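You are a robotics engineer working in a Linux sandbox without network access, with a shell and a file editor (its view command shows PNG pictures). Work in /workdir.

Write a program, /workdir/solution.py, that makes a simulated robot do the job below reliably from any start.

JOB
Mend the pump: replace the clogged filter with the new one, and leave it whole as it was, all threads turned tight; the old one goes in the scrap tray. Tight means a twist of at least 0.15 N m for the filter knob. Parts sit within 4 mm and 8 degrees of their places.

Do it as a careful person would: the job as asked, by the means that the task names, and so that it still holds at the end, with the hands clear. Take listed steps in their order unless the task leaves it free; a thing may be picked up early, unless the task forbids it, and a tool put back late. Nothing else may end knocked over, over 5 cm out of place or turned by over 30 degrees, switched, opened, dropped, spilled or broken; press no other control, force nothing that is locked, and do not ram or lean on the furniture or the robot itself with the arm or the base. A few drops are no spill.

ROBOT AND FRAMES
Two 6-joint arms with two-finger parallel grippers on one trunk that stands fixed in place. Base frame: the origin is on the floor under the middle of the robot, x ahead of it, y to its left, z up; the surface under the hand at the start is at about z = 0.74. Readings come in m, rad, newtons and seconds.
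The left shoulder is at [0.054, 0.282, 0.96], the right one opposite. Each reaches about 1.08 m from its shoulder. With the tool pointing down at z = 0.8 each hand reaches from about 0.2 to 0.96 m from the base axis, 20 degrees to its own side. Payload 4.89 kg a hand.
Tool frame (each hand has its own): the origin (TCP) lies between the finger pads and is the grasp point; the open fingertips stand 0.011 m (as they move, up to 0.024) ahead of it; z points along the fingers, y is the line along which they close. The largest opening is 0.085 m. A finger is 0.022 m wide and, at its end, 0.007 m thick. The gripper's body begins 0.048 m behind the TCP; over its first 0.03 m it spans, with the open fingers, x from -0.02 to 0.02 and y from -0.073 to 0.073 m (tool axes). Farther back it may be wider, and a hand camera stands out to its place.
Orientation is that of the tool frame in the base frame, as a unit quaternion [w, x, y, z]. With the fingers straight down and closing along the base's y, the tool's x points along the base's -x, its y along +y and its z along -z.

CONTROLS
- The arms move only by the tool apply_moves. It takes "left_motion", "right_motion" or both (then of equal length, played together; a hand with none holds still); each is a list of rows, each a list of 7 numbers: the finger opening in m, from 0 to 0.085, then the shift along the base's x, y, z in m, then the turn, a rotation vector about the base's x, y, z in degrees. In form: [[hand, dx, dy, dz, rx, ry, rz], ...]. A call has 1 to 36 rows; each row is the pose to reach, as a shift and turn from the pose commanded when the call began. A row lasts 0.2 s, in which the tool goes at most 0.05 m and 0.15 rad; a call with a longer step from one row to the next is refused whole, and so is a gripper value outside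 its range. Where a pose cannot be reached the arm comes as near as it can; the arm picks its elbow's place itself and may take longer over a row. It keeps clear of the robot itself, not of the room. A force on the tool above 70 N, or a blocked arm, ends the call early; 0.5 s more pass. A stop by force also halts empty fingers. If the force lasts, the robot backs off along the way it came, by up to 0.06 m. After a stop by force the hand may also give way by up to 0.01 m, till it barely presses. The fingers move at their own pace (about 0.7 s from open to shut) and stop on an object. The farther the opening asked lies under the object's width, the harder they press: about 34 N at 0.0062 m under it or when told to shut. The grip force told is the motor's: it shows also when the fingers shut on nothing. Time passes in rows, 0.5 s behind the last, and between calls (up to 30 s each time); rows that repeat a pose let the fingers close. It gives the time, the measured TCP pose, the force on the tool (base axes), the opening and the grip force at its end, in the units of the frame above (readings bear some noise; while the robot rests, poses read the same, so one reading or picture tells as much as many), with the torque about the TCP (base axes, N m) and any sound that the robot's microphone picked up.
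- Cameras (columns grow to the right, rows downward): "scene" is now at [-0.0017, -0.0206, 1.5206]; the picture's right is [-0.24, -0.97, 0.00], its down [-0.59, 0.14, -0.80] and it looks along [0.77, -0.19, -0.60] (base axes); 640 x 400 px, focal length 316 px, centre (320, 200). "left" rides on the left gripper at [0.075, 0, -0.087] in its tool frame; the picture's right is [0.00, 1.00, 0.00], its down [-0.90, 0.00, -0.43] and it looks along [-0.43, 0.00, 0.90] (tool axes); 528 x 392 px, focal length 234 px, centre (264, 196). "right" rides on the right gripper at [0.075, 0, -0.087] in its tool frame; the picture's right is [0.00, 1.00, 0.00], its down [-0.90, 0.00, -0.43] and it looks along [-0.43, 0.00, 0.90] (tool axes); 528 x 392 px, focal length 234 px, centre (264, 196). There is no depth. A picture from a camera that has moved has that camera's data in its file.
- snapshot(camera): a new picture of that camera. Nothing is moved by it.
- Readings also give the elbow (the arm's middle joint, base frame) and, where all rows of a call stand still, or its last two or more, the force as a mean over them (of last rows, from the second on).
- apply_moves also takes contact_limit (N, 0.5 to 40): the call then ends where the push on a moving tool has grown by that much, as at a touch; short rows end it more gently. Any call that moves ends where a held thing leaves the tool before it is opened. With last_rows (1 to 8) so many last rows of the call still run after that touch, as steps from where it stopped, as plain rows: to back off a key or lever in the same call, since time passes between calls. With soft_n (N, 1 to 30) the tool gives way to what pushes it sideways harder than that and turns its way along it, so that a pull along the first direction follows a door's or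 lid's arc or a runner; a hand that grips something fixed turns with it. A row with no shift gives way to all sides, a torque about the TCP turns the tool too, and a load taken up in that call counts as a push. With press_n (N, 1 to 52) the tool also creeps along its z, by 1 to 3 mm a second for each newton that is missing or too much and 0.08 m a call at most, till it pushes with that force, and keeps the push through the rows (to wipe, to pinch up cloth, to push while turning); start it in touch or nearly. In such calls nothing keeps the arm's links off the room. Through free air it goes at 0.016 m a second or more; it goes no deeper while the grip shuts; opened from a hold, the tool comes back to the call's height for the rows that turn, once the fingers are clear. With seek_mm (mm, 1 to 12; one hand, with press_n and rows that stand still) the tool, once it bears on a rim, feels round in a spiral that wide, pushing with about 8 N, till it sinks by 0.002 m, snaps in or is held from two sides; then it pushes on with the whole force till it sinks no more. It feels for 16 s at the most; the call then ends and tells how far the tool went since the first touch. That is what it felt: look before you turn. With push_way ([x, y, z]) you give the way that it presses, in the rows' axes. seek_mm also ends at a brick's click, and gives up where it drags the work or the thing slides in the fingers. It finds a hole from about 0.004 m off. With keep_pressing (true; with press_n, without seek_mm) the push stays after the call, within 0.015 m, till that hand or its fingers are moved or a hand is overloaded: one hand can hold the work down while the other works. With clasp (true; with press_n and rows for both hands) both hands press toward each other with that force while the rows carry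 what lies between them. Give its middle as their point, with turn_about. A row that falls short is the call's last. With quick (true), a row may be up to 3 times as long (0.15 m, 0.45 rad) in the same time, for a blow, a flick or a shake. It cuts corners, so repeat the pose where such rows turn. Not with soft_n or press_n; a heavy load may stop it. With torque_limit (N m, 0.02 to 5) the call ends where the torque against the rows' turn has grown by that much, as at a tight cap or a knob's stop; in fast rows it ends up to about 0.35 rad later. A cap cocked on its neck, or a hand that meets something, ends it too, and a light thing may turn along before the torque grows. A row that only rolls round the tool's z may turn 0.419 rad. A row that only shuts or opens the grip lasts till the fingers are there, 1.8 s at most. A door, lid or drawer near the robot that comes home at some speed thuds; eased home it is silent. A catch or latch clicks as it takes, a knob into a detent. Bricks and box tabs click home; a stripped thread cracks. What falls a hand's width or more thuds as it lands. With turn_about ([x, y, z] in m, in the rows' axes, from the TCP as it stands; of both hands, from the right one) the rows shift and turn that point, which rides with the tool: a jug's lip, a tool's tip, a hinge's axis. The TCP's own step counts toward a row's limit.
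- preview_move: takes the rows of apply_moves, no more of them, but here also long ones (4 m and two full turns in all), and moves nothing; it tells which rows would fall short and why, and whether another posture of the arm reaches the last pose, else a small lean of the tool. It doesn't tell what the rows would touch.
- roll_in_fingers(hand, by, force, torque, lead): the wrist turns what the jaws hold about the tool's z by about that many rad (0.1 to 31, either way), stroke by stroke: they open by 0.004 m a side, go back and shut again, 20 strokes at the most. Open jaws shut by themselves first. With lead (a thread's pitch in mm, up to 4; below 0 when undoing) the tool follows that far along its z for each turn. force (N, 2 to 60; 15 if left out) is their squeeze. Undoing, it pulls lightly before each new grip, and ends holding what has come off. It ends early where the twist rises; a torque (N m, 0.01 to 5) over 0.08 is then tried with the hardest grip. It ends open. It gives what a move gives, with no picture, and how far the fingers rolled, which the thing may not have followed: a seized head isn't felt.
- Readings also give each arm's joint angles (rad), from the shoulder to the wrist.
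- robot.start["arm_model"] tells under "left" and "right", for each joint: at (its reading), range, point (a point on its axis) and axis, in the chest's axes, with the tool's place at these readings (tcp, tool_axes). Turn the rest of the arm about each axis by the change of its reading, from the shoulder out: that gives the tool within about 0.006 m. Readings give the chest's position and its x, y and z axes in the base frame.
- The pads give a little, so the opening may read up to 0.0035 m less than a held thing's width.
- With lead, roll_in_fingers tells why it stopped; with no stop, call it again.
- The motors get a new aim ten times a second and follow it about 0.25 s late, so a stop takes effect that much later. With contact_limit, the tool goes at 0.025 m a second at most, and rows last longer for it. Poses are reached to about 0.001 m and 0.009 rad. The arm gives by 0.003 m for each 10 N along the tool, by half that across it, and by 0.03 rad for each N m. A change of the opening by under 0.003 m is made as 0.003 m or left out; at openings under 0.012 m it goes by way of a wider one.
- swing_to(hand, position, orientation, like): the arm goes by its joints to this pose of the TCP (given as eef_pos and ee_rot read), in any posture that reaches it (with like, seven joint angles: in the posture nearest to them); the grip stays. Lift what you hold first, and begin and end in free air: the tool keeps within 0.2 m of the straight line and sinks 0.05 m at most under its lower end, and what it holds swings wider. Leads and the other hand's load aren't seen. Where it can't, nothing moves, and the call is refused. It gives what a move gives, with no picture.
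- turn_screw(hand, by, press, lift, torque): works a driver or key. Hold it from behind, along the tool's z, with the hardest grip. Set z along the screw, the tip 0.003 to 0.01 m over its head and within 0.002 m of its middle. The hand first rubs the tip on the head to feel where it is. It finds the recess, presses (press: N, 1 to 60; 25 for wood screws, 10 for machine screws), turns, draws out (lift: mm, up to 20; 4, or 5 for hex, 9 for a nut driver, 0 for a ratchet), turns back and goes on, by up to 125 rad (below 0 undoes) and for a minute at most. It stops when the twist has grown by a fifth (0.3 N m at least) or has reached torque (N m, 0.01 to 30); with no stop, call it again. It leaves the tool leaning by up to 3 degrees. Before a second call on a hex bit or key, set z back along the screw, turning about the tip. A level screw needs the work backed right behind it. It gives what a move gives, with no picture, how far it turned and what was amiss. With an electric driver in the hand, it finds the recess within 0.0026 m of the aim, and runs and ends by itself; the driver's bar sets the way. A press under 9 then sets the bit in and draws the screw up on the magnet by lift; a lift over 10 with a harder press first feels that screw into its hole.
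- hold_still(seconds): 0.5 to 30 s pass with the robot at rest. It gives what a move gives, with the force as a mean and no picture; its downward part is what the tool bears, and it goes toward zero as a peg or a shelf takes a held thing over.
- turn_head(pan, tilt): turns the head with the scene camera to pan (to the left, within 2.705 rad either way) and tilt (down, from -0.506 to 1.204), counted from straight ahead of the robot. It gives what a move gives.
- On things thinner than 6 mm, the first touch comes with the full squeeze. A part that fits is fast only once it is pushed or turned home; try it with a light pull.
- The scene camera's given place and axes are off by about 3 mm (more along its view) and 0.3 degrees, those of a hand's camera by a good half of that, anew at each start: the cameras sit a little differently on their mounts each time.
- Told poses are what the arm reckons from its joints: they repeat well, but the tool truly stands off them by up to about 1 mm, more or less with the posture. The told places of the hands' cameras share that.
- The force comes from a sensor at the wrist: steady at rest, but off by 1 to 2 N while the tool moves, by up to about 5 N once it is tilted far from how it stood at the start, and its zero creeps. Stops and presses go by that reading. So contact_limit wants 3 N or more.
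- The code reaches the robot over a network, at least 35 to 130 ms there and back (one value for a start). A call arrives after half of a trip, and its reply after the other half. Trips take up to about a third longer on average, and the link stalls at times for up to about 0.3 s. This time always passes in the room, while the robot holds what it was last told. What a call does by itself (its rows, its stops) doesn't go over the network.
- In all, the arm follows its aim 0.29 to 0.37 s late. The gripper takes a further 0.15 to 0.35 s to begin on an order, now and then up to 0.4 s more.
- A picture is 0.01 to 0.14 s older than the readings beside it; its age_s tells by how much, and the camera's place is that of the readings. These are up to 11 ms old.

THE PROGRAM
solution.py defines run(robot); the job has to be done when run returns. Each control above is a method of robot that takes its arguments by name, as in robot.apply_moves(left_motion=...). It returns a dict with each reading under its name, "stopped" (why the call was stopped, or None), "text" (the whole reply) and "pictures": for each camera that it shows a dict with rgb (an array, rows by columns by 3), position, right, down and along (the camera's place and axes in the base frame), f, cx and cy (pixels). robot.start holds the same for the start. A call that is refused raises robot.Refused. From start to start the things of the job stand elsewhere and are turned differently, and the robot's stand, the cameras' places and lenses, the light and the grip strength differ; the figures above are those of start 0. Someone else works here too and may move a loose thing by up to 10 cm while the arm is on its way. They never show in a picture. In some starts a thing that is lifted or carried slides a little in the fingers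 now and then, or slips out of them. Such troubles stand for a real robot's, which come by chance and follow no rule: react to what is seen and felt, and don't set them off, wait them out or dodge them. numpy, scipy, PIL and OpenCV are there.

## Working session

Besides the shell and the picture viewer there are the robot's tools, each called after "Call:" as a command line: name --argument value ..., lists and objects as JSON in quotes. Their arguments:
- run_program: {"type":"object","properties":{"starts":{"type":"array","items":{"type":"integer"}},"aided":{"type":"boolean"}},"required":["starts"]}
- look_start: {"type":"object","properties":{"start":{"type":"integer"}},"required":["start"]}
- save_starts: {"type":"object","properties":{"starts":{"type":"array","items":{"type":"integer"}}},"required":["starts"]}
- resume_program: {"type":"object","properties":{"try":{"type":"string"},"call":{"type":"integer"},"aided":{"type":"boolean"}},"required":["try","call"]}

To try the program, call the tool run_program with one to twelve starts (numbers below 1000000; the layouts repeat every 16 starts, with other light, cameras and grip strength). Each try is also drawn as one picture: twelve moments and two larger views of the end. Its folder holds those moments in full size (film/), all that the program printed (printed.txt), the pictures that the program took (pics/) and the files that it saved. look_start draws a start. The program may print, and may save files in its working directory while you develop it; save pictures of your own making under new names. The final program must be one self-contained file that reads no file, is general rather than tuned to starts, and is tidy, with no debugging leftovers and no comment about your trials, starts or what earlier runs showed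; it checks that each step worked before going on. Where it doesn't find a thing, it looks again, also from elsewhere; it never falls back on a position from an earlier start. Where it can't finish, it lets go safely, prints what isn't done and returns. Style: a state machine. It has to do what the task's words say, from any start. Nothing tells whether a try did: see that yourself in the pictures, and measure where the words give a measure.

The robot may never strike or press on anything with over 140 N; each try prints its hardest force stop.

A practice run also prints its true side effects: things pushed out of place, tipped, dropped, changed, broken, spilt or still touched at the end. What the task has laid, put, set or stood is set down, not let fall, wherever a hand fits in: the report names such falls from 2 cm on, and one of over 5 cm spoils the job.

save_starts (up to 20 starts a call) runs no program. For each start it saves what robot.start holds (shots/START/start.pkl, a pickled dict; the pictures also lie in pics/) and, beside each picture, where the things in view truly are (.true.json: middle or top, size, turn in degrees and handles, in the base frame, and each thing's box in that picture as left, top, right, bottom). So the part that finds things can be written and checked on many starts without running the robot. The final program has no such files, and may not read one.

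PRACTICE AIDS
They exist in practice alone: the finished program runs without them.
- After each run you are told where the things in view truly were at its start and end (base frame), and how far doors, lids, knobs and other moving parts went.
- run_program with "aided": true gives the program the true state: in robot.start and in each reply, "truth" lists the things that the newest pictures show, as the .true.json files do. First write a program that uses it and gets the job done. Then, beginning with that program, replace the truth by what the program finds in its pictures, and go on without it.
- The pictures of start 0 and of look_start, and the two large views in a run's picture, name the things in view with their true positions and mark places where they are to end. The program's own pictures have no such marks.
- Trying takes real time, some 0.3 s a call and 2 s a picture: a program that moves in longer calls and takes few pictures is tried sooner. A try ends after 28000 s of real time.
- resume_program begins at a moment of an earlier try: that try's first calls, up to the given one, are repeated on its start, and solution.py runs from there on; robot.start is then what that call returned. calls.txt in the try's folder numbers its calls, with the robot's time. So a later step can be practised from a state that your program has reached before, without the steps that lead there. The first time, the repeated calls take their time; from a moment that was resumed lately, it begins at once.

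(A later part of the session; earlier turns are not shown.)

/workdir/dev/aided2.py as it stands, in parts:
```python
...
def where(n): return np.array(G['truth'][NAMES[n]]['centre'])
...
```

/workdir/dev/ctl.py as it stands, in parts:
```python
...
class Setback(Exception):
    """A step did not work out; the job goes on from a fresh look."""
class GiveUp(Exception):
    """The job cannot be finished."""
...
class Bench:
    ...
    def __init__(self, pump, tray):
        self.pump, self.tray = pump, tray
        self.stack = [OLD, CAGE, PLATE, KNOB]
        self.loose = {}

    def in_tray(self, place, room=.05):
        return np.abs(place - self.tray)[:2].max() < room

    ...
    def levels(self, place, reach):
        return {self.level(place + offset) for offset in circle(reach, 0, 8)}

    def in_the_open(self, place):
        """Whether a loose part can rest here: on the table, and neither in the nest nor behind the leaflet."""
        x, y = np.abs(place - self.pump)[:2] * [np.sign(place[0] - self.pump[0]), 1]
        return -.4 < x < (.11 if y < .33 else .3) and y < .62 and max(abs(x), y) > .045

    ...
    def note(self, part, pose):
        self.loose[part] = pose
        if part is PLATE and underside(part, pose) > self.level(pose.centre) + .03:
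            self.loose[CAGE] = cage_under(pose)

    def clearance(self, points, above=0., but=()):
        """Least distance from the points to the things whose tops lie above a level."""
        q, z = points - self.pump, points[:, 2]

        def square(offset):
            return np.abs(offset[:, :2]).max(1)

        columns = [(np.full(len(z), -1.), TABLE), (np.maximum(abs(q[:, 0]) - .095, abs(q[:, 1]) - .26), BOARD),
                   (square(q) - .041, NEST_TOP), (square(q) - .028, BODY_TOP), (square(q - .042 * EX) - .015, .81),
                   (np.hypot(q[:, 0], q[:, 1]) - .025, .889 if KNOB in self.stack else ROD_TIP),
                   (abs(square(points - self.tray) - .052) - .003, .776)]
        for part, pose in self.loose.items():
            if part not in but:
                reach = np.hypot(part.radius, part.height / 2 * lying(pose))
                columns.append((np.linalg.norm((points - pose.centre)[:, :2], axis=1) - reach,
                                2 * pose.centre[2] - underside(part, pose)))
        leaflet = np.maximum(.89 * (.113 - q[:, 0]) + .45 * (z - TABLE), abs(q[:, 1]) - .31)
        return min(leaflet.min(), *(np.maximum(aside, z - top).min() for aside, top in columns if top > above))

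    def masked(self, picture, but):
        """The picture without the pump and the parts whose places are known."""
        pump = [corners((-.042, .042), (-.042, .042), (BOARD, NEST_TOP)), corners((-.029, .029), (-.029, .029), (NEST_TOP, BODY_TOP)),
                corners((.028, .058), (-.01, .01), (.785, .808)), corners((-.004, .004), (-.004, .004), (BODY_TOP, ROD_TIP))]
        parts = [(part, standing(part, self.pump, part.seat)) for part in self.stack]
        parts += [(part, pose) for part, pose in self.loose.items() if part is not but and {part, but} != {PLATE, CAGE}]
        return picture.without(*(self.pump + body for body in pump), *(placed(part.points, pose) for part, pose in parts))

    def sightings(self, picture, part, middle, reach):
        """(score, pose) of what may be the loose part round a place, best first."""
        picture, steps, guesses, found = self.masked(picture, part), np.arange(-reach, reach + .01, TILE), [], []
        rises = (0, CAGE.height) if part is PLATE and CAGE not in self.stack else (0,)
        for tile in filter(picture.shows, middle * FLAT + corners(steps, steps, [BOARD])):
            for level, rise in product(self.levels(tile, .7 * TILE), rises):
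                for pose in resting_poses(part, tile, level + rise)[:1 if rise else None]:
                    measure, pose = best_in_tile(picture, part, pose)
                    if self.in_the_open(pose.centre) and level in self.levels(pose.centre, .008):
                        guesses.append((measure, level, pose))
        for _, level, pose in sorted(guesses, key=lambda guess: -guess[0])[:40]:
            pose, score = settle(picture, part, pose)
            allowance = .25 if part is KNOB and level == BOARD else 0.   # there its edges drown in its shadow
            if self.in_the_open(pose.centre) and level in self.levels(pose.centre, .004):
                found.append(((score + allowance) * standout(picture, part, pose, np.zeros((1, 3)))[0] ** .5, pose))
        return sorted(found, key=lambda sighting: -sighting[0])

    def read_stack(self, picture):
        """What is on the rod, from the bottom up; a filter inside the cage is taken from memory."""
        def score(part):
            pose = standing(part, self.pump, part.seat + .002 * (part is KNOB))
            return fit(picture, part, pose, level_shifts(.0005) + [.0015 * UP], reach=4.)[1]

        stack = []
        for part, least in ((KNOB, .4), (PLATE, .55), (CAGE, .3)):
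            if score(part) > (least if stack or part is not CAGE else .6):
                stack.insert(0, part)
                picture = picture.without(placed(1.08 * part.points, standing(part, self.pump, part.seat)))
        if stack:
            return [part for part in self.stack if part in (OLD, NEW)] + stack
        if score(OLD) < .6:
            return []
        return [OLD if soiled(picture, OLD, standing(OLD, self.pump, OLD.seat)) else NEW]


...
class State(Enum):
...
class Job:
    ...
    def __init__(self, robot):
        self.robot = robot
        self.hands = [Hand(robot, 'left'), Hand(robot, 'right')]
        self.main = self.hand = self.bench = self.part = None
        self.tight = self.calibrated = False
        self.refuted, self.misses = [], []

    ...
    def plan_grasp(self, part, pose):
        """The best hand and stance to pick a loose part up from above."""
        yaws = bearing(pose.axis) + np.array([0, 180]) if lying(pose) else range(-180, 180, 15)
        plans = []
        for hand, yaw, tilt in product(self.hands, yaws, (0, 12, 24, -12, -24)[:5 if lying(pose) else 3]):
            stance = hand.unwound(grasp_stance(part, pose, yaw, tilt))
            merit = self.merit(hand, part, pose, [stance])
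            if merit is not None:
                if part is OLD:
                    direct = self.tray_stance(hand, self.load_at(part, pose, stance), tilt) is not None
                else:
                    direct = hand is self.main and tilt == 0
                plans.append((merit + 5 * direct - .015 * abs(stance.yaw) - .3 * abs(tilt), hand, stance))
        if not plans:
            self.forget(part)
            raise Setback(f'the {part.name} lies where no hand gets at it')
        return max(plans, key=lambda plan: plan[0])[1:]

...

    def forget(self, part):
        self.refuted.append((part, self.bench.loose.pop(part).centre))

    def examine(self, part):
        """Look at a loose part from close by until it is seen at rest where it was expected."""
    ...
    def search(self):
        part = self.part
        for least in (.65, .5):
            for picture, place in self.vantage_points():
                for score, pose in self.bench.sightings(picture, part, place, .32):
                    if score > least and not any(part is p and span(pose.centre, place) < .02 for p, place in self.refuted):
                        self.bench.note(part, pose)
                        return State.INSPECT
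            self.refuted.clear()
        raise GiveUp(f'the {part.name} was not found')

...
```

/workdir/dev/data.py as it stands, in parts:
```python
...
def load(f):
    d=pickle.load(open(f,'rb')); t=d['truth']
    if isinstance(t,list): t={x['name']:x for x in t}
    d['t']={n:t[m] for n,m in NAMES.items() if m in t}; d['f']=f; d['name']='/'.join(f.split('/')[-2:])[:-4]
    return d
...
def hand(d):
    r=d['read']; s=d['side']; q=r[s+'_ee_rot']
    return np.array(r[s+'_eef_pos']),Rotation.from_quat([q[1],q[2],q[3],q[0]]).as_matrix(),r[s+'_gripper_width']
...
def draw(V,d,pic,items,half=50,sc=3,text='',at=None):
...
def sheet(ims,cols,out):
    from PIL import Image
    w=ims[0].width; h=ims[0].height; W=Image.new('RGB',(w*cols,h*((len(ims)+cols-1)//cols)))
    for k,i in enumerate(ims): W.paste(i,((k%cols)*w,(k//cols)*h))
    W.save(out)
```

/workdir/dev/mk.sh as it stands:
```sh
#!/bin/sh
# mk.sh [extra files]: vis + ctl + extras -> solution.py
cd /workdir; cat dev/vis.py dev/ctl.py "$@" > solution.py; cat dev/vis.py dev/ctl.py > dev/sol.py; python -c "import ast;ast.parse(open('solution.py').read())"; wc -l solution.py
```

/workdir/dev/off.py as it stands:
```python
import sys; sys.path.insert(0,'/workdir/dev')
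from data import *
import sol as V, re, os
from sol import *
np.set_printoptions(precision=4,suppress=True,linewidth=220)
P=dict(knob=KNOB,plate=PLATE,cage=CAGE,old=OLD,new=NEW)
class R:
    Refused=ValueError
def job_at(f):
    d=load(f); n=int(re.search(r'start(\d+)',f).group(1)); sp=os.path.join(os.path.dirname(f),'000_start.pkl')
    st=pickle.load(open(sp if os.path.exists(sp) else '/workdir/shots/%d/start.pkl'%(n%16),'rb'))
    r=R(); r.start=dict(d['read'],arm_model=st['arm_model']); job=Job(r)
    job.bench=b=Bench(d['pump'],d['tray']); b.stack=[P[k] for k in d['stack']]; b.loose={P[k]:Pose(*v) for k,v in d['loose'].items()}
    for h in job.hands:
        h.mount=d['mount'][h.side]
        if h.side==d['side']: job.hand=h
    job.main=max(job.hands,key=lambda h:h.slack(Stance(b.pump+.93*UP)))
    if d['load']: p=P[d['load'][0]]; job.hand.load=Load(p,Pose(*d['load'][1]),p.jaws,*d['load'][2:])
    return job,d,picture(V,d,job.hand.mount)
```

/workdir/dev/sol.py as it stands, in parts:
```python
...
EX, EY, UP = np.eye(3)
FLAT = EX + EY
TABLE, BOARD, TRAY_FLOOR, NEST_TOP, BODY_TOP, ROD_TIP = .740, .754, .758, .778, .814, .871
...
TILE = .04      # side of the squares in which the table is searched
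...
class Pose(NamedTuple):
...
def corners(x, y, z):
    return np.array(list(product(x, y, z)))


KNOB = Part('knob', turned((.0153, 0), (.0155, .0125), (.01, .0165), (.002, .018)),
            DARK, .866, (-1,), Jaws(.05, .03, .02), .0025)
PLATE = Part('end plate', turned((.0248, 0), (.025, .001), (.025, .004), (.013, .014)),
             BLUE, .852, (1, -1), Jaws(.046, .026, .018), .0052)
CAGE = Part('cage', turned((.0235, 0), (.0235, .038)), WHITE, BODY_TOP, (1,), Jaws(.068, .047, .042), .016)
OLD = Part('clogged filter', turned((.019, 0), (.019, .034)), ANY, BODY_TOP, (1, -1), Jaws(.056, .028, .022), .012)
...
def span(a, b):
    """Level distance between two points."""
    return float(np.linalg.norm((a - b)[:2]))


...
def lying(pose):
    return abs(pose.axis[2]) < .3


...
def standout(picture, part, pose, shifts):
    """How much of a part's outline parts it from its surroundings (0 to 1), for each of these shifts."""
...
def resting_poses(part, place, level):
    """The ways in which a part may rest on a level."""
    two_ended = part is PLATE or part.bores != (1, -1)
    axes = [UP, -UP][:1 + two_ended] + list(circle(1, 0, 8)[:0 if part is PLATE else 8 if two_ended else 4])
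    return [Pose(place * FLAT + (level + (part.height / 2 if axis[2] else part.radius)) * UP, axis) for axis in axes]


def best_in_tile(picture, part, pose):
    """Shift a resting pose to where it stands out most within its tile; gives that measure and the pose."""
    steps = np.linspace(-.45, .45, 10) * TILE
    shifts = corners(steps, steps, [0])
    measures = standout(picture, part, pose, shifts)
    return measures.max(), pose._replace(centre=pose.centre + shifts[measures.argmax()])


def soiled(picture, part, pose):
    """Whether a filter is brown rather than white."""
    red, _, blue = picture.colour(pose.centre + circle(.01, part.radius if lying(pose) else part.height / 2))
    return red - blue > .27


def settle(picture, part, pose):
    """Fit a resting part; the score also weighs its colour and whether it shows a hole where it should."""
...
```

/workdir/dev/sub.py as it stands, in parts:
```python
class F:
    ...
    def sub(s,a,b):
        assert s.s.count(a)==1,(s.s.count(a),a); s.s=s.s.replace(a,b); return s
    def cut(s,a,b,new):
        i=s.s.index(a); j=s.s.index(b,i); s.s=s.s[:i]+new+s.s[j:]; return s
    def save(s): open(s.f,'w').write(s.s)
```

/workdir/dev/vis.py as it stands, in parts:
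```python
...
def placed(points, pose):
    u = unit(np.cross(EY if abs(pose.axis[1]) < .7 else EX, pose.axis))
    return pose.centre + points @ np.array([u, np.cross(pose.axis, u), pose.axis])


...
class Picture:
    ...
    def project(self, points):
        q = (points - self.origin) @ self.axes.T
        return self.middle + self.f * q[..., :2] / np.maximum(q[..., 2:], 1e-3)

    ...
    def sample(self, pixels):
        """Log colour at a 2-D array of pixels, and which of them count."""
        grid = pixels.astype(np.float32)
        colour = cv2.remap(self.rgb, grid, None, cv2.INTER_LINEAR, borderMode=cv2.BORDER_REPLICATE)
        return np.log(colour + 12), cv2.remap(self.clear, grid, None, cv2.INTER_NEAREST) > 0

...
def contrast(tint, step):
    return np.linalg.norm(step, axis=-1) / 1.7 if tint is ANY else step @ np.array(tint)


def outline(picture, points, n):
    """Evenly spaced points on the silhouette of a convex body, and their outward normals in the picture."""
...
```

View /tmp/a.png

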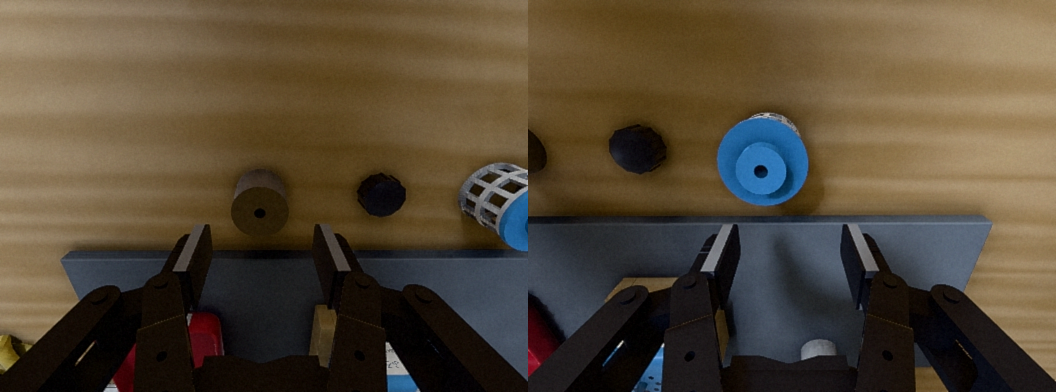

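```bash
cd /workdir && cat > /tmp/v2.py <<'E'
import sys; sys.path.insert(0,'/workdir/dev')
from off import *
job,d,pic=job_at('/workdir/runs/020_start24/022_scrap.pkl')
b=job.bench; print(b.loose[OLD], b.stack, {p.name:q.centre for p,q in b.loose.items()})
for s,p in b.sightings(pic,OLD,b.loose[OLD].centre,.16)[:8]: print(round(s,2),p)
m=b.masked(pic,OLD); middle=b.loose[OLD].centre; steps=np.arange(-.16,.17,TILE); G=[]
for tile in filter(m.shows, middle*FLAT+corners(steps,steps,[BOARD])):
    for level in b.levels(tile,.7*TILE):
        for pose in resting_poses(OLD,tile,level):
            me,pose=best_in_tile(m,OLD,pose); G.append((me,level,pose))
G.sort(key=lambda g:-g[0])
for i,g in enumerate(G[:60]): print(i,round(g[0],2),g[1],g[2].centre,g[2].axis, b.in_the_open(g[2].centre), g[1] in b.levels(g[2].centre,.008))
E
python /tmp/v2.py | cut -c1-170 | head -75
```

```text
Pose(centre=array([ 0.6812, -0.0699,  0.757 ]), axis=array([0., 0., 1.])) [] {'new filter': array([0.8938, 0.1536, 0.771 ]), 'knob': array([0.6813, 0.0206, 0.749 ]), 'end
0.35 Pose(centre=array([ 0.7083, -0.0944,  0.759 ]), axis=array([0.0328, 0.9995, 0.    ]))
0.34 Pose(centre=array([ 0.7   , -0.0715,  0.759 ]), axis=array([-0.0019,  1.    ,  0.    ]))
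0.3 Pose(centre=array([ 0.7002, -0.0937,  0.759 ]), axis=array([0.0046, 1.    , 0.    ]))
0.27 Pose(centre=array([ 0.6961, -0.0719,  0.759 ]), axis=array([0.0223, 0.9998, 0.    ]))
0.26 Pose(centre=array([ 0.6875, -0.0335,  0.759 ]), axis=array([0.001, 1.   , 0.   ]))
0.24 Pose(centre=array([ 0.7101, -0.0336,  0.759 ]), axis=array([0.1206, 0.9927, 0.    ]))
0.2 Pose(centre=array([ 0.7042, -0.0834,  0.759 ]), axis=array([0.5913, 0.8065, 0.    ]))
0.19 Pose(centre=array([ 0.701 , -0.0903,  0.759 ]), axis=array([0.5889, 0.8082, 0.    ]))
0 0.89 0.74 [ 0.6952 -0.0719  0.759 ] [1. 0. 0.] True True
1 0.86 0.74 [ 0.6952 -0.0719  0.759 ] [0. 1. 0.] True True
2 0.85 0.74 [ 0.6952 -0.0719  0.759 ] [0.7071 0.7071 0.    ] True True
3 0.84 0.74 [ 0.6952 -0.0719  0.757 ] [0. 0. 1.] True True
4 0.84 0.74 [ 0.6952 -0.0759  0.759 ] [-0.7071  0.7071  0.    ] True True
5 0.75 0.74 [ 0.7032 -0.0719  0.759 ] [1. 0. 0.] True True
6 0.74 0.74 [ 0.7032 -0.0839  0.759 ] [0.7071 0.7071 0.    ] True True
7 0.73 0.74 [ 0.6872 -0.0319  0.759 ] [0. 1. 0.] True True
8 0.73 0.74 [ 0.7032 -0.0599  0.759 ] [-0.7071  0.7071  0.    ] True True
9 0.72 0.74 [0.6912 0.0521 0.759 ] [1. 0. 0.] True True
10 0.72 0.74 [ 0.7112 -0.1119  0.759 ] [-0.7071  0.7071  0.    ] True True
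11 0.7 0.74 [0.7072 0.0521 0.759 ] [0. 1. 0.] True True
12 0.7 0.74 [ 0.7112 -0.0359  0.759 ] [0. 1. 0.] True True
13 0.7 0.754 [0.7112 0.0681 0.771 ] [0. 0. 1.] True False
14 0.7 0.754 [0.7072 0.0601 0.773 ] [-0.7071  0.7071  0.    ] True False
15 0.7 0.74 [0.6992 0.0881 0.759 ] [1. 0. 0.] True True
16 0.69 0.74 [ 0.7032 -0.0719  0.757 ] [0. 0. 1.] True True
17 0.69 0.74 [0.6912 0.0441 0.759 ] [0. 1. 0.] True True
18 0.69 0.74 [ 0.7032 -0.0719  0.759 ] [0. 1. 0.] True True
19 0.68 0.754 [ 0.7472 -0.0479  0.771 ] [0. 0. 1.] True True
20 0.68 0.754 [ 0.7392 -0.0519  0.771 ] [0. 0. 1.] True True
21 0.68 0.754 [ 0.7032 -0.1079  0.773 ] [-0.7071  0.7071  0.    ] True False
22 0.68 0.74 [ 0.6872 -0.0319  0.759 ] [1. 0. 0.] True True
23 0.67 0.74 [0.7272 0.0921 0.759 ] [-0.7071  0.7071  0.    ] True True
24 0.67 0.754 [ 0.7392 -0.0519  0.773 ] [0.7071 0.7071 0.    ] True True
25 0.67 0.74 [ 0.7592 -0.0439  0.757 ] [0. 0. 1.] True False
26 0.67 0.74 [0.7072 0.1001 0.759 ] [0. 1. 0.] True True
27 0.67 0.74 [ 0.6952 -0.0359  0.757 ] [0. 0. 1.] True True
28 0.66 0.74 [0.6952 0.0481 0.759 ] [0.7071 0.7071 0.    ] True True
29 0.66 0.74 [0.7152 0.0681 0.759 ] [-0.7071  0.7071  0.    ] True True
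30 0.66 0.74 [ 0.7032 -0.0919  0.759 ] [0.7071 0.7071 0.    ] True True
31 0.66 0.74 [ 0.6992 -0.1119  0.757 ] [0. 0. 1.] True True
32 0.66 0.74 [ 0.6872 -0.0919  0.759 ] [-0.7071  0.7071  0.    ] True True
33 0.65 0.74 [0.7272 0.0881 0.759 ] [1. 0. 0.] True True
34 0.65 0.74 [ 0.6992 -0.0919  0.759 ] [0. 1. 0.] True True
35 0.65 0.74 [0.6752 0.0121 0.759 ] [-0.7071  0.7071  0.    ] True True
36 0.65 0.74 [0.7232 0.0881 0.757 ] [0. 0. 1.] True True
37 0.65 0.754 [ 0.7432 -0.0519  0.773 ] [0. 1. 0.] True True
38 0.65 0.74 [0.7032 0.0921 0.759 ] [0.7071 0.7071 0.    ] True True
39 0.65 0.74 [ 0.6952 -0.1119  0.759 ] [1. 0. 0.] True True
40 0.65 0.754 [ 0.7392 -0.0519  0.773 ] [0. 1. 0.] True True
41 0.64 0.74 [0.6992 0.1041 0.759 ] [0.7071 0.7071 0.    ] True True
42 0.64 0.754 [0.7032 0.0401 0.773 ] [1. 0. 0.] True False
43 0.64 0.74 [ 0.7072 -0.0959  0.759 ] [0. 1. 0.] True True
44 0.64 0.74 [ 0.6992 -0.0919  0.759 ] [0.7071 0.7071 0.    ] True True
45 0.63 0.74 [ 0.6992 -0.0439  0.759 ] [0.7071 0.7071 0.    ] True True
46 0.63 0.74 [ 0.7032 -0.0319  0.757 ] [0. 0. 1.] True True
47 0.63 0.74 [0.6952 0.0801 0.759 ] [-0.7071  0.7071  0.    ] True True
48 0.63 0.74 [0.6872 0.0121 0.759 ] [1. 0. 0.] True True
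49 0.62 0.74 [ 0.7072 -0.0319  0.759 ] [0.7071 0.7071 0.    ] True True
50 0.62 0.754 [0.7232 0.0841 0.773 ] [-0.7071  0.7071  0.    ] True False
51 0.62 0.754 [0.7152 0.0761 0.771 ] [0. 0. 1.] True False
52 0.62 0.74 [0.7152 0.0561 0.757 ] [0. 0. 1.] True True
53 0.62 0.74 [0.6952 0.0641 0.757 ] [0. 0. 1.] True True
54 0.62 0.74 [ 0.7552 -0.0479  0.759 ] [0. 1. 0.] True False
55 0.62 0.74 [0.6952 0.0881 0.757 ] [0. 0. 1.] True True
56 0.62 0.74 [ 0.7032 -0.0919  0.757 ] [0. 0. 1.] True True
57 0.61 0.74 [0.6912 0.0041 0.759 ] [0.7071 0.7071 0.    ] True True
58 0.61 0.74 [ 0.6872 -0.0279  0.759 ] [-0.7071  0.7071  0.    ] True True
59 0.61 0.74 [0.6912 0.0001 0.757 ] [0. 0. 1.] True True
```

```bash
cd /workdir && for r in runs/018_* runs/019_* runs/020_*; do echo "== $r $(grep -c Setback $r/printed.txt) $(grep END $r/printed.txt)"; grep -E "hold new|seated False|SLID|unclear|PUMP UP" $r/printed.txt | cut -c1-110; awk '/miss new/{f=1} /miss end|miss cage|^inspect/{f=0} f&&/apply/{printf "%s ", $(NF-3)} END{print ""}' $r/printed.txt | sed 's/\]//g' | cut -c1-260; done; ls /tmp/t11.py dev
```

```text
== runs/018_start1 0 END t569 cpu 7
   hold new left yaw 0 tilt 0 0.0325 3.7 [ -2.358    0.3929 -18.6946] err [-2.4  0.4  0. ] tilt 0
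   hold new right yaw 0 tilt 0 0.0325 2.9 [ -0.5154   0.413  -18.5985] err [-0.3  0.6 -0. ] tilt 0
0.9059 0.9057 0.9064 0.9057 0.8491 
== runs/018_start14 77 END t366 cpu 3

== runs/018_start2 1 END t590 cpu 9
   hold new left yaw 0 tilt 0 0.0323 1.8 [  0.0599   0.3705 -18.3995] err [ 1.2  0.8 -0. ] tilt 0
   hold new right yaw 0 tilt 0 0.0307 3.6 [ -0.9791   0.1209 -18.8001] err [ 0.2  0.6 -0. ] tilt 0
   hold new right yaw -30 tilt 0 0.0326 4.2 [ -0.8881  -0.0018 -19.0979] err [-0.   0.8  0. ] tilt 0
0.8497 
== runs/018_start3 0 END t557 cpu 7
   hold new left yaw 0 tilt 0 0.0323 2.5 [ -0.7611   2.2434 -18.1   ] err [0.5 2.1 0. ] tilt 0
   hold new right yaw 0 tilt 0 0.0321 2.1 [ -0.4675   0.5913 -18.1969] err [ 0.3  1.2 -0. ] tilt 0
0.8485 
== runs/018_start5 0 END t492 cpu 6
   hold new right yaw -90 tilt 0 0.0324 3.4 [ -0.5975   0.2493 -18.099 ] err [-0.   0.8  0. ] tilt 0
0.8488 
== runs/018_start9 0 END t611 cpu 7
   hold new left yaw -105 tilt 12 0.0319 3.0 [ -1.05    -0.1859 -20.1189] err [-0.7  0.2  0. ] tilt 0
   hold new right yaw 0 tilt 0 0.0319 2.8 [ -0.8758   0.0023 -18.6973] err [-0.8 -0.2 -0. ] tilt 0
0.8971 0.849 
== runs/019_start14 0 END t566 cpu 7
   hold new right yaw -105 tilt 0 0.0324 3.8 [ -0.2858  -0.1443 -18.6024] err [-0.   0.4  0. ] tilt 0
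0.8976 0.8497 
== runs/019_start20 26 END t398 cpu 4

== runs/019_start22 26 END t418 cpu 4

== runs/019_start23 26 END t391 cpu 4

== runs/019_start24 26 END t411 cpu 4

== runs/019_start26 0 END t560 cpu 7
   hold new right yaw -90 tilt 0 0.032 1.6 [ -0.29     0.2763 -18.4028] err [0.4 0.5 0. ] tilt 0
0.8486 
== runs/019_start27 26 END t410 cpu 4

== runs/019_start28 26 END t412 cpu 4

== runs/019_start29 0 END t578 cpu 7
   hold new left yaw 0 tilt 0 0.032 3.0 [ -1.0325  -1.2003 -18.3   ] err [-1.  -1.5  0. ] tilt 0
   hold new right yaw 0 tilt 0 0.0299 5.8 [ -0.6637  -0.2976 -18.6017] err [-1.2  0.1  0. ] tilt 0
0.8974 0.8974 0.8973 0.8972 0.8493 
== runs/019_start31 26 END t411 cpu 4

== runs/020_start20 0 END t543 cpu 7
   hold new left yaw 0 tilt 0 0.0327 3.3 [ -0.8144   0.5002 -18.5988] err [0.2 1.1 0. ] tilt 0
0.8493 
== runs/020_start22 0 END t641 cpu 8
   hold new left yaw -0 tilt -0 0.0324 2.0 [ -0.2266  -0.7929 -17.8955] err [-0.1 -0.   0. ] tilt 0
0.8485 
== runs/020_start23 0 END t615 cpu 9
   hold new left yaw 0 tilt 0 0.032 1.5 [ -0.1089   0.1684 -18.6003] err [ 1.  -1.1 -0. ] tilt 0
0.8492 
== runs/020_start24 22 END t1548 cpu 111
   hold new left yaw 0 tilt 0 0.0304 4.5 [ -0.1536   0.3819 -19.1998] err [ 0.2  1.6 -0. ] tilt 0
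   seated False 5.2
0.9062 0.9069 0.9063 0.8978 0.8978 0.8979 0.8976 0.8972 0.8977 0.8976 0.8977 0.8976 0.8974 0.8974 0.8975 0.8971 0.8972 0.8971 0.8965 0.896 
== runs/020_start27 0 END t570 cpu 7
   hold new left yaw 0 tilt 0 0.0325 3.7 [ -0.3644  -0.6159 -18.4   ] err [ 0.3 -0.6  0. ] tilt 0
0.8495 
== runs/020_start28 0 END t753 cpu 9
   hold new left yaw 0 tilt 0 0.0304 4.8 [ -0.5708  -0.7083 -19.2001] err [-0.  -0.5  0. ] tilt 0
   seated False 5.6
   seated False 9.6
0.9064 0.9062 0.907 0.8978 0.898 0.8977 0.898 0.8982 0.8979 0.8974 0.8977 0.8977 0.8978 0.8975 0.8973 0.8492 
== runs/020_start31 0 END t639 cpu 8
   hold new left yaw 30 tilt 0 0.0324 2.9 [ -0.8329   0.7036 -18.0007] err [-1.5 -0.2  0. ] tilt 0
0.8971 0.849 
/tmp/t11.py

dev:
_res.py
aided1.py
aided2.py
at.py
base.py
crop.py
ctl.py
data.py
e1.py
e2.py
e3.py
e4.py
e5.py
e6.py
e7.py
e8.py
e9.py
ik_test.py
log.py
mk.sh
mont.py
off.py
pk.py
res.py
sol.py
sub.py
vis.py
x1.py
x2.py
```

```bash
cd /workdir && grep -A75 "hold new" runs/020_start28/printed.txt | cut -c1-170 | sed 's/the force on the tool changed by as much as was//' | head -70; cat /tmp/t11.py; cat dev/sub.py
```

```text
   hold new left yaw 0 tilt 0 0.0304 4.8 [ -0.5708  -0.7083 -19.2001] err [-0.  -0.5  0. ] tilt 0
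   load p34 shift 0.1   err [-0.2 -0.3  0.1] tilt 0
FIT #106 t365 p34 new filter
   load p35 shift 0.3   err [-0.2 -1.3  0.2] tilt 0
   miss new filter [0.3 0.4]
   #111 t380 apply    [0.782, 0.0202, 0.9064] [0.8, -0.3, -0.2]
   #113 t382 apply    [0.7824, 0.0201, 0.9062] [0.4, -0.5, 0.2]
   #115 t385 apply    [0.7822, 0.0211, 0.907] [0.1, -0.4, 0.4]
   #117 t388 apply    [0.7804, 0.0197, 0.8978] [0.5, 0.1, 1.0]
   #119 t390 apply    [0.7819, 0.0194, 0.898] [0.3, 0.3, 0.8]
   #121 t393 apply    [0.7834, 0.0198, 0.8977] [0.2, 0.6, 0.2]
   #123 t395 apply    [0.7826, 0.0209, 0.898] [0.5, -0.9, 0.7]
   #125 t398 apply    [0.7824, 0.0218, 0.8982] [0.4, -0.6, 0.2]
   #127 t400 apply    [0.7811, 0.0211, 0.8979] [1.1, -0.8, 0.2]
   #129 t403 apply    [0.7804, 0.0206, 0.8974] [1.0, -0.4, -0.5]
   #131 t405 apply    [0.7803, 0.0198, 0.8977] [0.9, 0.7, 0.5]
   #133 t408 apply    [0.7815, 0.0186, 0.8977] [0.5, 1.1, 0.7]
   #135 t410 apply    [0.7823, 0.0183, 0.8978] [0.4, 1.1, 1.0]
   seated False 5.6
   miss new filter [ 0.6 -1.6]
   #136 t412 apply    [0.7823, 0.0185, 0.8975] [0.6, 0.8, 0.3]
   #138 t414 apply    [0.7832, 0.0182, 0.8973] [-0.2, 0.7, 0.9]
   #140 t420 apply    [0.7825, 0.0191, 0.8492] [0.2, -0.4, 0.8]
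   seated True -1.2
inspect p36 ['new'] [0.7807 0.0188] err [-0.3 -1.2  0. ] tilt 0
FETCH #144 t425 p36 
   sight p37 cage 0.92 [ 0.631 -0.071  0.759] [0. 0. 1.] err [-0.2 -0.5  0. ] tilt 0 next 0.63
   hold cage left yaw 0 tilt 0 0.0467 17.6 [ -0.2961  -0.6598 -18.201 ] err [-0.2 -1.1 -0. ] tilt 0
   load p40 shift 0.2   err [-0.3 -1.1 -0.6] tilt 0
FIT #154 t439 p40 cage
   load p41 shift 0.8   err [-0.2 -0.6 -0. ] tilt 0
   miss cage [0.2 0.1]
   #159 t458 apply    [0.7814, 0.0194, 0.8513] [0.7, -0.1, 0.7]
   seated True 0.1
inspect p42 ['new', 'cage'] [0.7811 0.0184] err [ 0.1 -1.6  0. ] tilt 0
FETCH #163 t463 p42 
   sight p43 plate 0.99 [0.631 0.109 0.747] [0. 0. 1.] err [ 0.3 -0.4  0. ] tilt 0 next 0.68
   hold plate left yaw 0 tilt 0 0.0259 26.0 [ -0.3804  -0.9369 -22.1005] err [ 0.2 -0.7  0. ] tilt 0
   load p46 shift 0.3   err [-0.  -0.4 -0.6] tilt 0
FIT #173 t478 p46 end plate
   load p47 shift 0.6   err [-0.  -0.8  0.5] tilt 0
   miss end plate [0.1 0.8]
   #178 t494 apply    [0.7819, 0.0204, 0.891] [0.3, 0.1, 0.9]
   #180 t496 apply    [0.7821, 0.0204, 0.891] [0.2, 0.0, 0.8]
   #182 t499 apply    [0.7813, 0.0202, 0.8903] [0.6, -0.1, 0.2]
   #184 t501 apply    [0.7807, 0.0201, 0.8909] [0.3, -0.2, 0.5]
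   #186 t504 apply    [0.7807, 0.0201, 0.8903] [0.5, 0.0, 0.1]
   #188 t506 apply    [0.7825, 0.0202, 0.8906] [0.0, -0.2, 0.1]
   #190 t509 apply    [0.7828, 0.0204, 0.8911] [-0.5, -0.7, 0.4]
   #192 t512 apply    [0.7816, 0.0221, 0.8908] [0.0, -1.1, 1.5]
   #194 t514 apply    [0.7809, 0.0216, 0.8908] [1.1, -0.6, 0.9]
   #196 t517 apply    [0.7792, 0.0202, 0.8911] [1.4, -0.1, 1.2]
   #198 t519 apply    [0.7798, 0.0191, 0.8906] [1.2, 0.1, 0.8]
   #200 t522 apply    [0.781, 0.0186, 0.8908] [0.7, 0.5, 1.0]
   #202 t524 apply    [0.7823, 0.0192, 0.8907] [0.0, 0.3, 0.6]
   seated False 9.6
   load p48 shift 0.5   err [ 0. -1.  0.] tilt 0
   load p49 shift 0.5   err [ 0.1 -0.9 -0.1] tilt 0
PARK #206 t527 p49 end plate
   #208 t540 apply    [0.6318, 0.1098, 0.7686] [0.2, 0.1, 0.9]
inspect p50 ['new', 'cage'] [0.7808 0.0191] err [-0.2 -0.9  0. ] tilt 0
FETCH #212 t546 p50 
   sight p51 plate 0.98 [0.632 0.109 0.747] [0. 0. 1.] err [ 0.9 -0.7  0. ] tilt 0 next 0.65
   hold plate left yaw 0 tilt 0 0.0259 25.0 [ -0.6163  -0.9759 -21.8013] err [ 0.3 -0.7  0. ] tilt 0
   load p54 shift 0.2   err [ 0.2 -0.8  0.4] tilt 0
FIT #222 t561 p54 end plate
   load p55 shift 0.6   err [-0.1 -0.8 -0.1] tilt 0
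   miss end plate [-0.3 -0.5]
   #227 t578 apply    [0.7811, 0.0197, 0.8806] [0.3, 0.1, 1.1]
   seated True -0.2
import sys; sys.path.insert(0,'/workdir/dev')
from data import *
import sol as V, time
from sol import *
np.set_printoptions(precision=1,suppress=True,linewidth=250,floatmode='fixed',sign=' ')
cal=pickle.load(open('/tmp/cal.pkl','rb')); PART=dict(knob=KNOB,plate=PLATE,cage=CAGE,old=OLD,new=NEW); A={}; ims=[]
for n,pats in dict(new=['001_survey','new_near','end2x'],knob=['knob_parked','knob_near','knob_lost*'],plate=['plate_near','plate_lost2'],cage=['cage_near'],old=['old_parked','end2']).items():
  for pat in pats:
    for d in each(pat):
        if 'scene' in d['f']: continue
        side,off,p=cal[d['f'].rsplit('/',1)[0]]; part=PART[n]
        pic=picture(V,d,off*(d['side']==side)); b=Bench(p,p+[.02,-.185,0]); c=np.array(d['t'][n]['centre'])
        b.stack=[PART[k] for k in PART if span(np.array(d['t'][k]['centre']),p)<.01]
        b.loose={PART[k]:Pose(np.array(d['t'][k]['centre']),UP) for k in PART if PART[k] not in b.stack}
        t=time.time(); r=b.sightings(pic,part,*((p,.68) if 'scene' in d['f'] else (c+[.01,.013,0],.16 if 'surv' not in pat else .32))); t=time.time()-t
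        s,pose=r[0] if r else (0,Pose(c*0,UP)); nxt=max([s2 for s2,q in r if q.axis@pose.axis<.9 or span(q.centre,pose.centre)>.01]+[0]); e=np.linalg.norm(pose.centre-c)*1e3
        ok=e<(15 if 'scene' in d['f'] else 4) and (abs(np.degrees(np.arccos(pose.axis[2]))-d['t'][n]['tilt'])<10 or 'scene' in d['f'])
        far=max([s2 for s2,q in r if span(q.centre,c)>.025]+[0])
        if ok: A.setdefault((n,pat),[]).append([s,s-nxt,far,e,t])
        if not ok or 'lost' in pat or s<.6:
            print(d['name'],n,'%.2f next %.2f'%(s,nxt),(pose.centre-c)*1e3,pose.axis,d['t'][n]['tilt'])
            if r: ims.append(draw(V,d,pic,[(part,pose)],40,2.5,'%.2f'%s))
np.set_printoptions(precision=2)
for k,a in A.items(): a=np.array(a); print(k,len(a),a.min(0),a.max(0))
sheet(ims[:24],8,'/workdir/m1.png')
class F:
    def __init__(s,f): s.f='/workdir/dev/'+f+'.py'; s.s=open(s.f).read()
    def sub(s,a,b):
        assert s.s.count(a)==1,(s.s.count(a),a); s.s=s.s.replace(a,b); return s
    def cut(s,a,b,new):
        i=s.s.index(a); j=s.s.index(b,i); s.s=s.s[:i]+new+s.s[j:]; return s
    def save(s): open(s.f,'w').write(s.s)
```

```bash
cd /workdir && cat > /tmp/ed.py <<'E'
import sys; sys.path.insert(0,'/workdir/dev')
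from sub import F
F('vis').cut('def best_in_tile','def soiled','''def best_in_tile(picture, part, pose):
    """(measure, pose) for the few places within its tile at which a resting pose stands out most."""
    steps = np.linspace(-.45, .45, 10) * TILE
    shifts = corners(steps, steps, [0])
    measures = standout(picture, part, pose, shifts)
    for best in np.argsort(-measures)[:20]:
        if measures[best] > .25:
            yield measures[best], pose._replace(centre=pose.centre + shifts[best])
            measures[np.linalg.norm(shifts - shifts[best], axis=1) < .009] = 0


''').save()
F('ctl').cut('    def sightings(','    def read_stack','''    def guesses(self, picture, part, middle, reach):
        """Resting poses of a part round a place that are worth a closer look, with the levels that they rest on."""
        steps, upright, toppled = np.arange(-reach, reach + .01, TILE), [], []
        rises = (0, CAGE.height) if part is PLATE and CAGE not in self.stack else (0,)
        for tile in filter(picture.shows, middle * FLAT + corners(steps, steps, [BOARD])):
            for level, rise in product(self.levels(tile, .7 * TILE), rises):
                for resting in resting_poses(part, tile, level + rise)[:1 if rise else None]:
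                    for measure, pose in best_in_tile(picture, part, resting):
                        if self.in_the_open(pose.centre) and level in self.levels(pose.centre, .008):
                            (toppled if lying(pose) else upright).append((measure, level, pose))
        best = [guess[1:] for kind in (upright, toppled) for guess in sorted(kind, key=lambda guess: -guess[0])[:40]]
        return best + [(self.level(pose.centre), pose) for known, pose in self.loose.items() if known is part]

    def sightings(self, picture, part, middle, reach):
        """(score, pose) of what may be the loose part round a place, best first."""
        picture, found = self.masked(picture, part), []
        for level, pose in self.guesses(picture, part, middle, reach):
            pose, score = settle(picture, part, pose)
            if self.in_the_open(pose.centre) and level in self.levels(pose.centre, .004):
                allowance = .25 if part is KNOB and level == BOARD else 0.   # there its edges drown in its shadow
                score = (score + allowance) * standout(picture, part, pose, np.zeros((1, 3)))[0] ** .5
                doubts = sum(p is part and span(place, pose.centre) < .02 for p, place in self.doubts)
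                found.append((score - .15 * doubts, pose))
        return sorted(found, key=lambda sighting: -sighting[0])

''').sub('''        self.loose = {}

''','''        self.loose = {}
        self.doubts = []    # (part, place) where a part was thought to be but was not got

''').sub('''    def clearance(self''','''    def forget(self, part):
        self.doubts.append((part, self.loose.pop(part).centre))

    def clearance(self''').sub('''    def forget(self, part):
        self.refuted.append((part, self.bench.loose.pop(part).centre))

''','').sub('''        self.refuted, self.misses = [], []''','''        self.misses = []    # (part, hand, yaw) of grasps that failed''').sub('''            self.forget(part)
            raise Setback(f'the {part.name} lies''','''            self.bench.forget(part)
            raise Setback(f'the {part.name} lies''').sub('''                self.forget(part)
''','''                self.bench.forget(part)
''').cut('''                for score, pose in self.bench.sightings(picture, part, place, .32):''','''        raise GiveUp(f'the {part.name} was not found')''','''                sightings = self.bench.sightings(picture, part, place, .32)
                if sightings and sightings[0][0] > least:
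                    self.bench.note(part, sightings[0][1])
                    return State.INSPECT
            self.bench.doubts.clear()
''').save()
E
python /tmp/ed.py && dev/mk.sh dev/log.py && python /tmp/v2.py 2>&1 | head -4 | cut -c1-150; time python /tmp/t11.py
```

```text
1368 solution.py
Pose(centre=array([ 0.6812, -0.0699,  0.757 ]), axis=array([0., 0., 1.])) [] {'new filter': array([0.8938, 0.1536, 0.771 ]), 'knob': array([0.6813, 0.
0.68 Pose(centre=array([ 0.6825, -0.0726,  0.757 ]), axis=array([0., 0., 1.]))
0.68 Pose(centre=array([ 0.6825, -0.0726,  0.757 ]), axis=array([0., 0., 1.]))
0.34 Pose(centre=array([ 0.7   , -0.0715,  0.759 ]), axis=array([-0.0019,  1.    ,  0.    ]))
008_start5/013_knob_near knob 0.64 next 0.62 [-14.4 -21.4   6.5] [ 0.0 -1.0  0.0] 0
008_start5/016_knob_near knob 0.60 next 0.57 [-4.8 -4.8  6.5] [ 0.3 -1.0  0.0] 0
008_start5/009_knob_lost knob 0.92 next 0.91 [-20.9  90.4   6.5] [-1.0  0.0  0.0] 0
008_start5/011_knob_lost2 knob 0.58 next 0.58 [ 131.3 -131.2    6.5] [-0.0 -1.0  0.0] 0
012_start14/009_knob_lost knob 0.11 next 0.11 [31.4 -5.0  0.5] [ 0.7 -0.7  0.0] 142
012_start14/010_knob_lost_survey knob 0.30 next 0.29 [180.2 -99.9   6.5] [-1.0 -0.1  0.0] 180
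012_start14/012_knob_lost2 knob 0.88 next 0.60 [ 1.2  1.5  0.0] [ 0.0  0.0 -1.0] 180
012_start14/013_knob_lost3 knob 0.86 next 0.59 [ 1.1  1.6  0.0] [ 0.0  0.0 -1.0] 180
012_start2/009_knob_lost knob 0.88 next 0.77 [ 0.8 -4.9  0.5] [ 1.0 -0.2  0.0] 90
012_start2/010_knob_lost_survey knob 0.96 next 0.83 [ 0.3  0.4  0.5] [ 1.0 -0.2  0.0] 85
012_start2/012_knob_lost2 knob 0.86 next 0.78 [ 0.7 -0.0  0.5] [ 1.0 -0.2  0.0] 85
012_start2/013_knob_lost3 knob 0.74 next 0.73 [ 0.5 -0.0  0.5] [ 1.0 -0.2  0.0] 85
008_start14/017_plate_lost2 plate 0.83 next 0.32 [ 0.1  1.1  0.0] [ 0.0  0.0 -1.0] 180
012_start6/017_plate_lost2 plate 0.01 next 0.01 [ 59.0  31.4 -98.0] [ 0.0  0.0 -1.0] 0
('new', '001_survey') 16 [ 0.88  0.08  0.29  0.12  0.87] [ 0.99  0.40  0.51  1.59  1.27]
('new', 'new_near') 13 [ 0.83  0.39  0.14  0.04  0.50] [ 0.99  0.74  0.58  2.84  0.65]
('knob', 'knob_parked') 14 [ 0.78  0.29  0.16  0.19  0.66] [ 0.90  0.36  0.48  0.94  0.79]
('knob', 'knob_near') 12 [ 0.85  0.33  0.21  0.23  0.62] [ 0.90  0.37  0.45  1.09  0.75]
('knob', 'knob_lost*') 5 [ 0.74  0.01  0.34  0.72  0.67] [ 0.96  0.28  0.66  1.88  0.89]
('plate', 'plate_near') 12 [ 0.94  0.17  0.00  0.30  0.21] [ 0.99  0.87  0.16  1.17  0.30]
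('plate', 'plate_lost2') 1 [ 0.83  0.51  0.16  1.14  0.30] [ 0.83  0.51  0.16  1.14  0.30]
('cage', 'cage_near') 8 [ 0.89  0.28  0.38  0.04  0.72] [ 0.95  0.30  0.45  1.22  0.86]
('old', 'old_parked') 12 [ 0.96  0.46  0.30  0.30  0.66] [ 0.98  0.62  0.52  2.62  0.83]
('old', 'end2') 12 [ 0.93  0.31  0.49  0.45  0.61] [ 0.96  0.36  0.62  2.99  0.76]
real	1m19.865s
user	1m19.232s
sys	0m0.175s
```

```bash
cd /workdir && cat > /tmp/v3.py <<'E'
import sys; sys.path.insert(0,'/workdir/dev')
from data import *
import sol as V
from sol import *
cal=pickle.load(open('/tmp/cal.pkl','rb')); ims=[]
for f in ['008_start5/013_knob_near','008_start5/016_knob_near','008_start5/009_knob_lost','008_start5/011_knob_lost2','012_start2/012_knob_lost2','012_start2/013_knob_lost3']:
    d=load('/workdir/runs/'+f+'.pkl'); side,off,p=cal[d['f'].rsplit('/',1)[0]]; pic=picture(V,d,off*(d['side']==side)); c=np.array(d['t']['knob']['centre'])
    print(f,c-p,hand(d)[0],settle(pic,KNOB,Pose(c,UP))[1],standout(pic,KNOB,Pose(c,UP),np.zeros((1,3))), d['pic']['rgb'].mean())
    ims.append(draw(V,d,pic,[],80,2,at=c))
sheet(ims,3,'/tmp/a.png')
E
python /tmp/v3.py
```

```text
008_start5/013_knob_near [-0.05315581  0.05303855  0.763     ] [ 0.6614 -0.0292  0.8249] 0.10434950522867294 [0.23633745] 66.43854682024325
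008_start5/016_knob_near [-0.04615581  0.07703855  0.763     ] [0.6848 0.0471 0.8241] 0.3968092709122644 [0.76170198] 59.16879090651412
008_start5/009_knob_lost [-0.07015581  0.00103855  0.763     ] [ 0.6494 -0.0302  0.9035] 0.4665409268356681 [0.51586186] 70.87754940991549
008_start5/011_knob_lost2 [-0.07015581  0.00103855  0.763     ] [ 0.6189 -0.03    0.9501] 0.34542548836626497 [0.44307218] 71.06453405225727
012_start2/012_knob_lost2 [-0.13812395 -0.02290718  0.755     ] [ 0.5931 -0.0531  0.9206] 0.49400056213918203 [0.86506784] 80.32955511750154
012_start2/013_knob_lost3 [-0.13812395 -0.02290718  0.755     ] [ 0.5931 -0.053   0.8301] 0.40868048636454046 [0.9589402] 71.75941332972583
```

View /tmp/a.png

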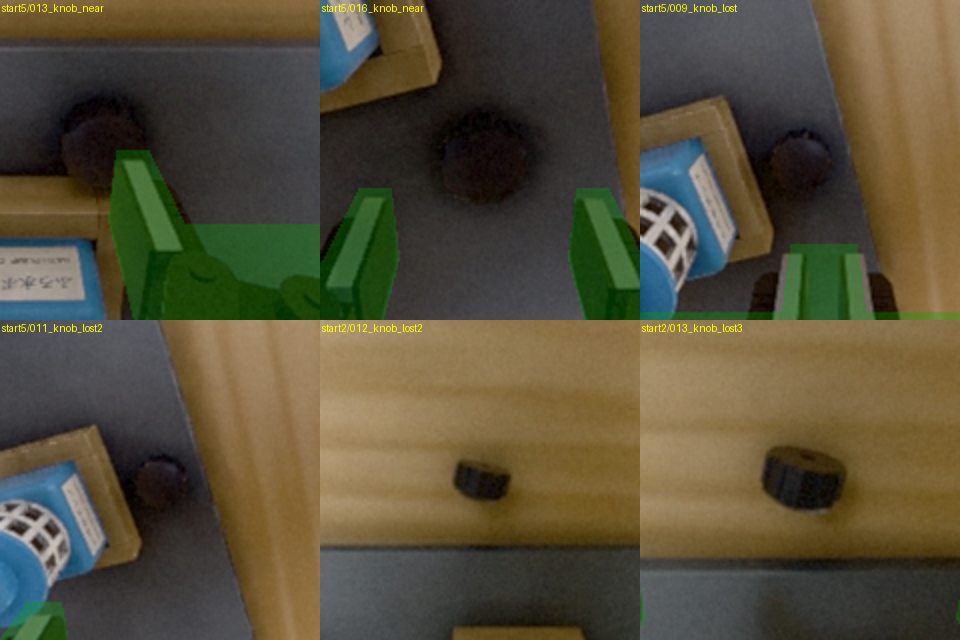

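```bash
cd /workdir && cat > /tmp/ed.py <<'E'
import sys; sys.path.insert(0,'/workdir/dev')
from sub import F
F('vis').cut('def standout','def resting_poses','''def standout(picture, part, pose, shifts):
    """How far a part's outline parts it from its surroundings on opposite sides (0 to 1), for each of these shifts."""
    points, normals = outline(picture, placed(part.points, pose), 24)
    pixels = picture.project(points + shifts[:, None])
    across = normals * .004 * picture.f / np.linalg.norm(pose.centre - picture.origin)
    (inner, seen), (outer, seen_too) = picture.sample(pixels - across), picture.sample(pixels + 1.5 * across)
    seen &= seen_too
    step = np.tanh(np.maximum(contrast(part.tint, inner - outer), 0) / .25)
    opposite = np.where(np.roll(seen, 12, axis=1), np.roll(step, 12, axis=1), .5)
    return (np.sqrt(step * opposite) * seen).sum(1) / np.maximum(seen.sum(1), 14)


''').save()
E
cp dev/vis.py /tmp/vis0.py; python /tmp/ed.py && dev/mk.sh dev/log.py && python /tmp/v2.py 2>&1 | head -4 | cut -c1-150; time python /tmp/t11.py
```

```text
1369 solution.py
Pose(centre=array([ 0.6812, -0.0699,  0.757 ]), axis=array([0., 0., 1.])) [] {'new filter': array([0.8938, 0.1536, 0.771 ]), 'knob': array([0.6813, 0.
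0.68 Pose(centre=array([ 0.6825, -0.0726,  0.757 ]), axis=array([0., 0., 1.]))
0.68 Pose(centre=array([ 0.6825, -0.0726,  0.757 ]), axis=array([0., 0., 1.]))
0.35 Pose(centre=array([ 0.7   , -0.0715,  0.759 ]), axis=array([-0.0019,  1.    ,  0.    ]))
008_start5/013_knob_near knob 0.60 next 0.58 [-13.2 -21.6   6.5] [-0.0 -1.0  0.0] 0
008_start5/009_knob_lost knob 0.68 next 0.60 [-14.3  95.6   0.0] [ 0.0  0.0  1.0] 0
008_start5/011_knob_lost2 knob 0.56 next 0.55 [-12.3   8.4   6.5] [-0.8  0.7  0.0] 0
012_start14/009_knob_lost knob 0.11 next 0.10 [31.4 -5.0  0.5] [ 0.7 -0.7  0.0] 142
012_start14/010_knob_lost_survey knob 0.29 next 0.28 [180.2 -99.7   6.5] [-1.0 -0.1  0.0] 180
012_start14/012_knob_lost2 knob 0.88 next 0.60 [ 1.2  1.5  0.0] [ 0.0  0.0 -1.0] 180
012_start14/013_knob_lost3 knob 0.86 next 0.59 [ 1.1  1.6  0.0] [ 0.0  0.0 -1.0] 180
012_start2/009_knob_lost knob 0.89 next 0.78 [ 0.8 -4.9  0.5] [ 1.0 -0.2  0.0] 90
012_start2/010_knob_lost_survey knob 0.96 next 0.83 [ 0.3  0.4  0.5] [ 1.0 -0.2  0.0] 85
012_start2/012_knob_lost2 knob 0.86 next 0.78 [ 0.7 -0.0  0.5] [ 1.0 -0.2  0.0] 85
012_start2/013_knob_lost3 knob 0.74 next 0.73 [ 0.5 -0.0  0.5] [ 1.0 -0.2  0.0] 85
008_start14/017_plate_lost2 plate 0.84 next 0.34 [ 0.1  1.1  0.0] [ 0.0  0.0 -1.0] 180
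012_start6/017_plate_lost2 plate 0.01 next 0.01 [ 59.0  31.4 -98.0] [ 0.0  0.0 -1.0] 0
('new', '001_survey') 16 [ 0.87  0.08  0.23  0.12  0.91] [ 0.98  0.42  0.42  1.57  1.23]
('new', 'new_near') 13 [ 0.74  0.32  0.00  0.04  0.38] [ 0.99  0.75  0.51  2.84  0.68]
('knob', 'knob_parked') 14 [ 0.79  0.29  0.11  0.19  0.69] [ 0.90  0.37  0.39  0.94  0.83]
('knob', 'knob_near') 13 [ 0.61  0.05  0.11  0.21  0.67] [ 0.90  0.37  0.34  1.22  0.88]
('knob', 'knob_lost*') 5 [ 0.74  0.01  0.31  0.71  0.63] [ 0.96  0.28  0.66  1.88  0.78]
('plate', 'plate_near') 12 [ 0.94  0.17  0.01  0.30  0.13] [ 0.99  0.72  0.13  1.17  0.28]
('plate', 'plate_lost2') 1 [ 0.84  0.50  0.14  1.14  0.18] [ 0.84  0.50  0.14  1.14  0.18]
('cage', 'cage_near') 8 [ 0.83  0.27  0.30  0.04  0.73] [ 0.94  0.29  0.46  1.22  0.82]
('old', 'old_parked') 12 [ 0.95  0.48  0.27  0.30  0.69] [ 0.98  0.64  0.49  2.62  0.80]
('old', 'end2') 12 [ 0.91  0.30  0.46  0.46  0.62] [ 0.96  0.36  0.53  2.99  0.76]
real	1m17.789s
user	1m17.188s
sys	0m0.160s
```

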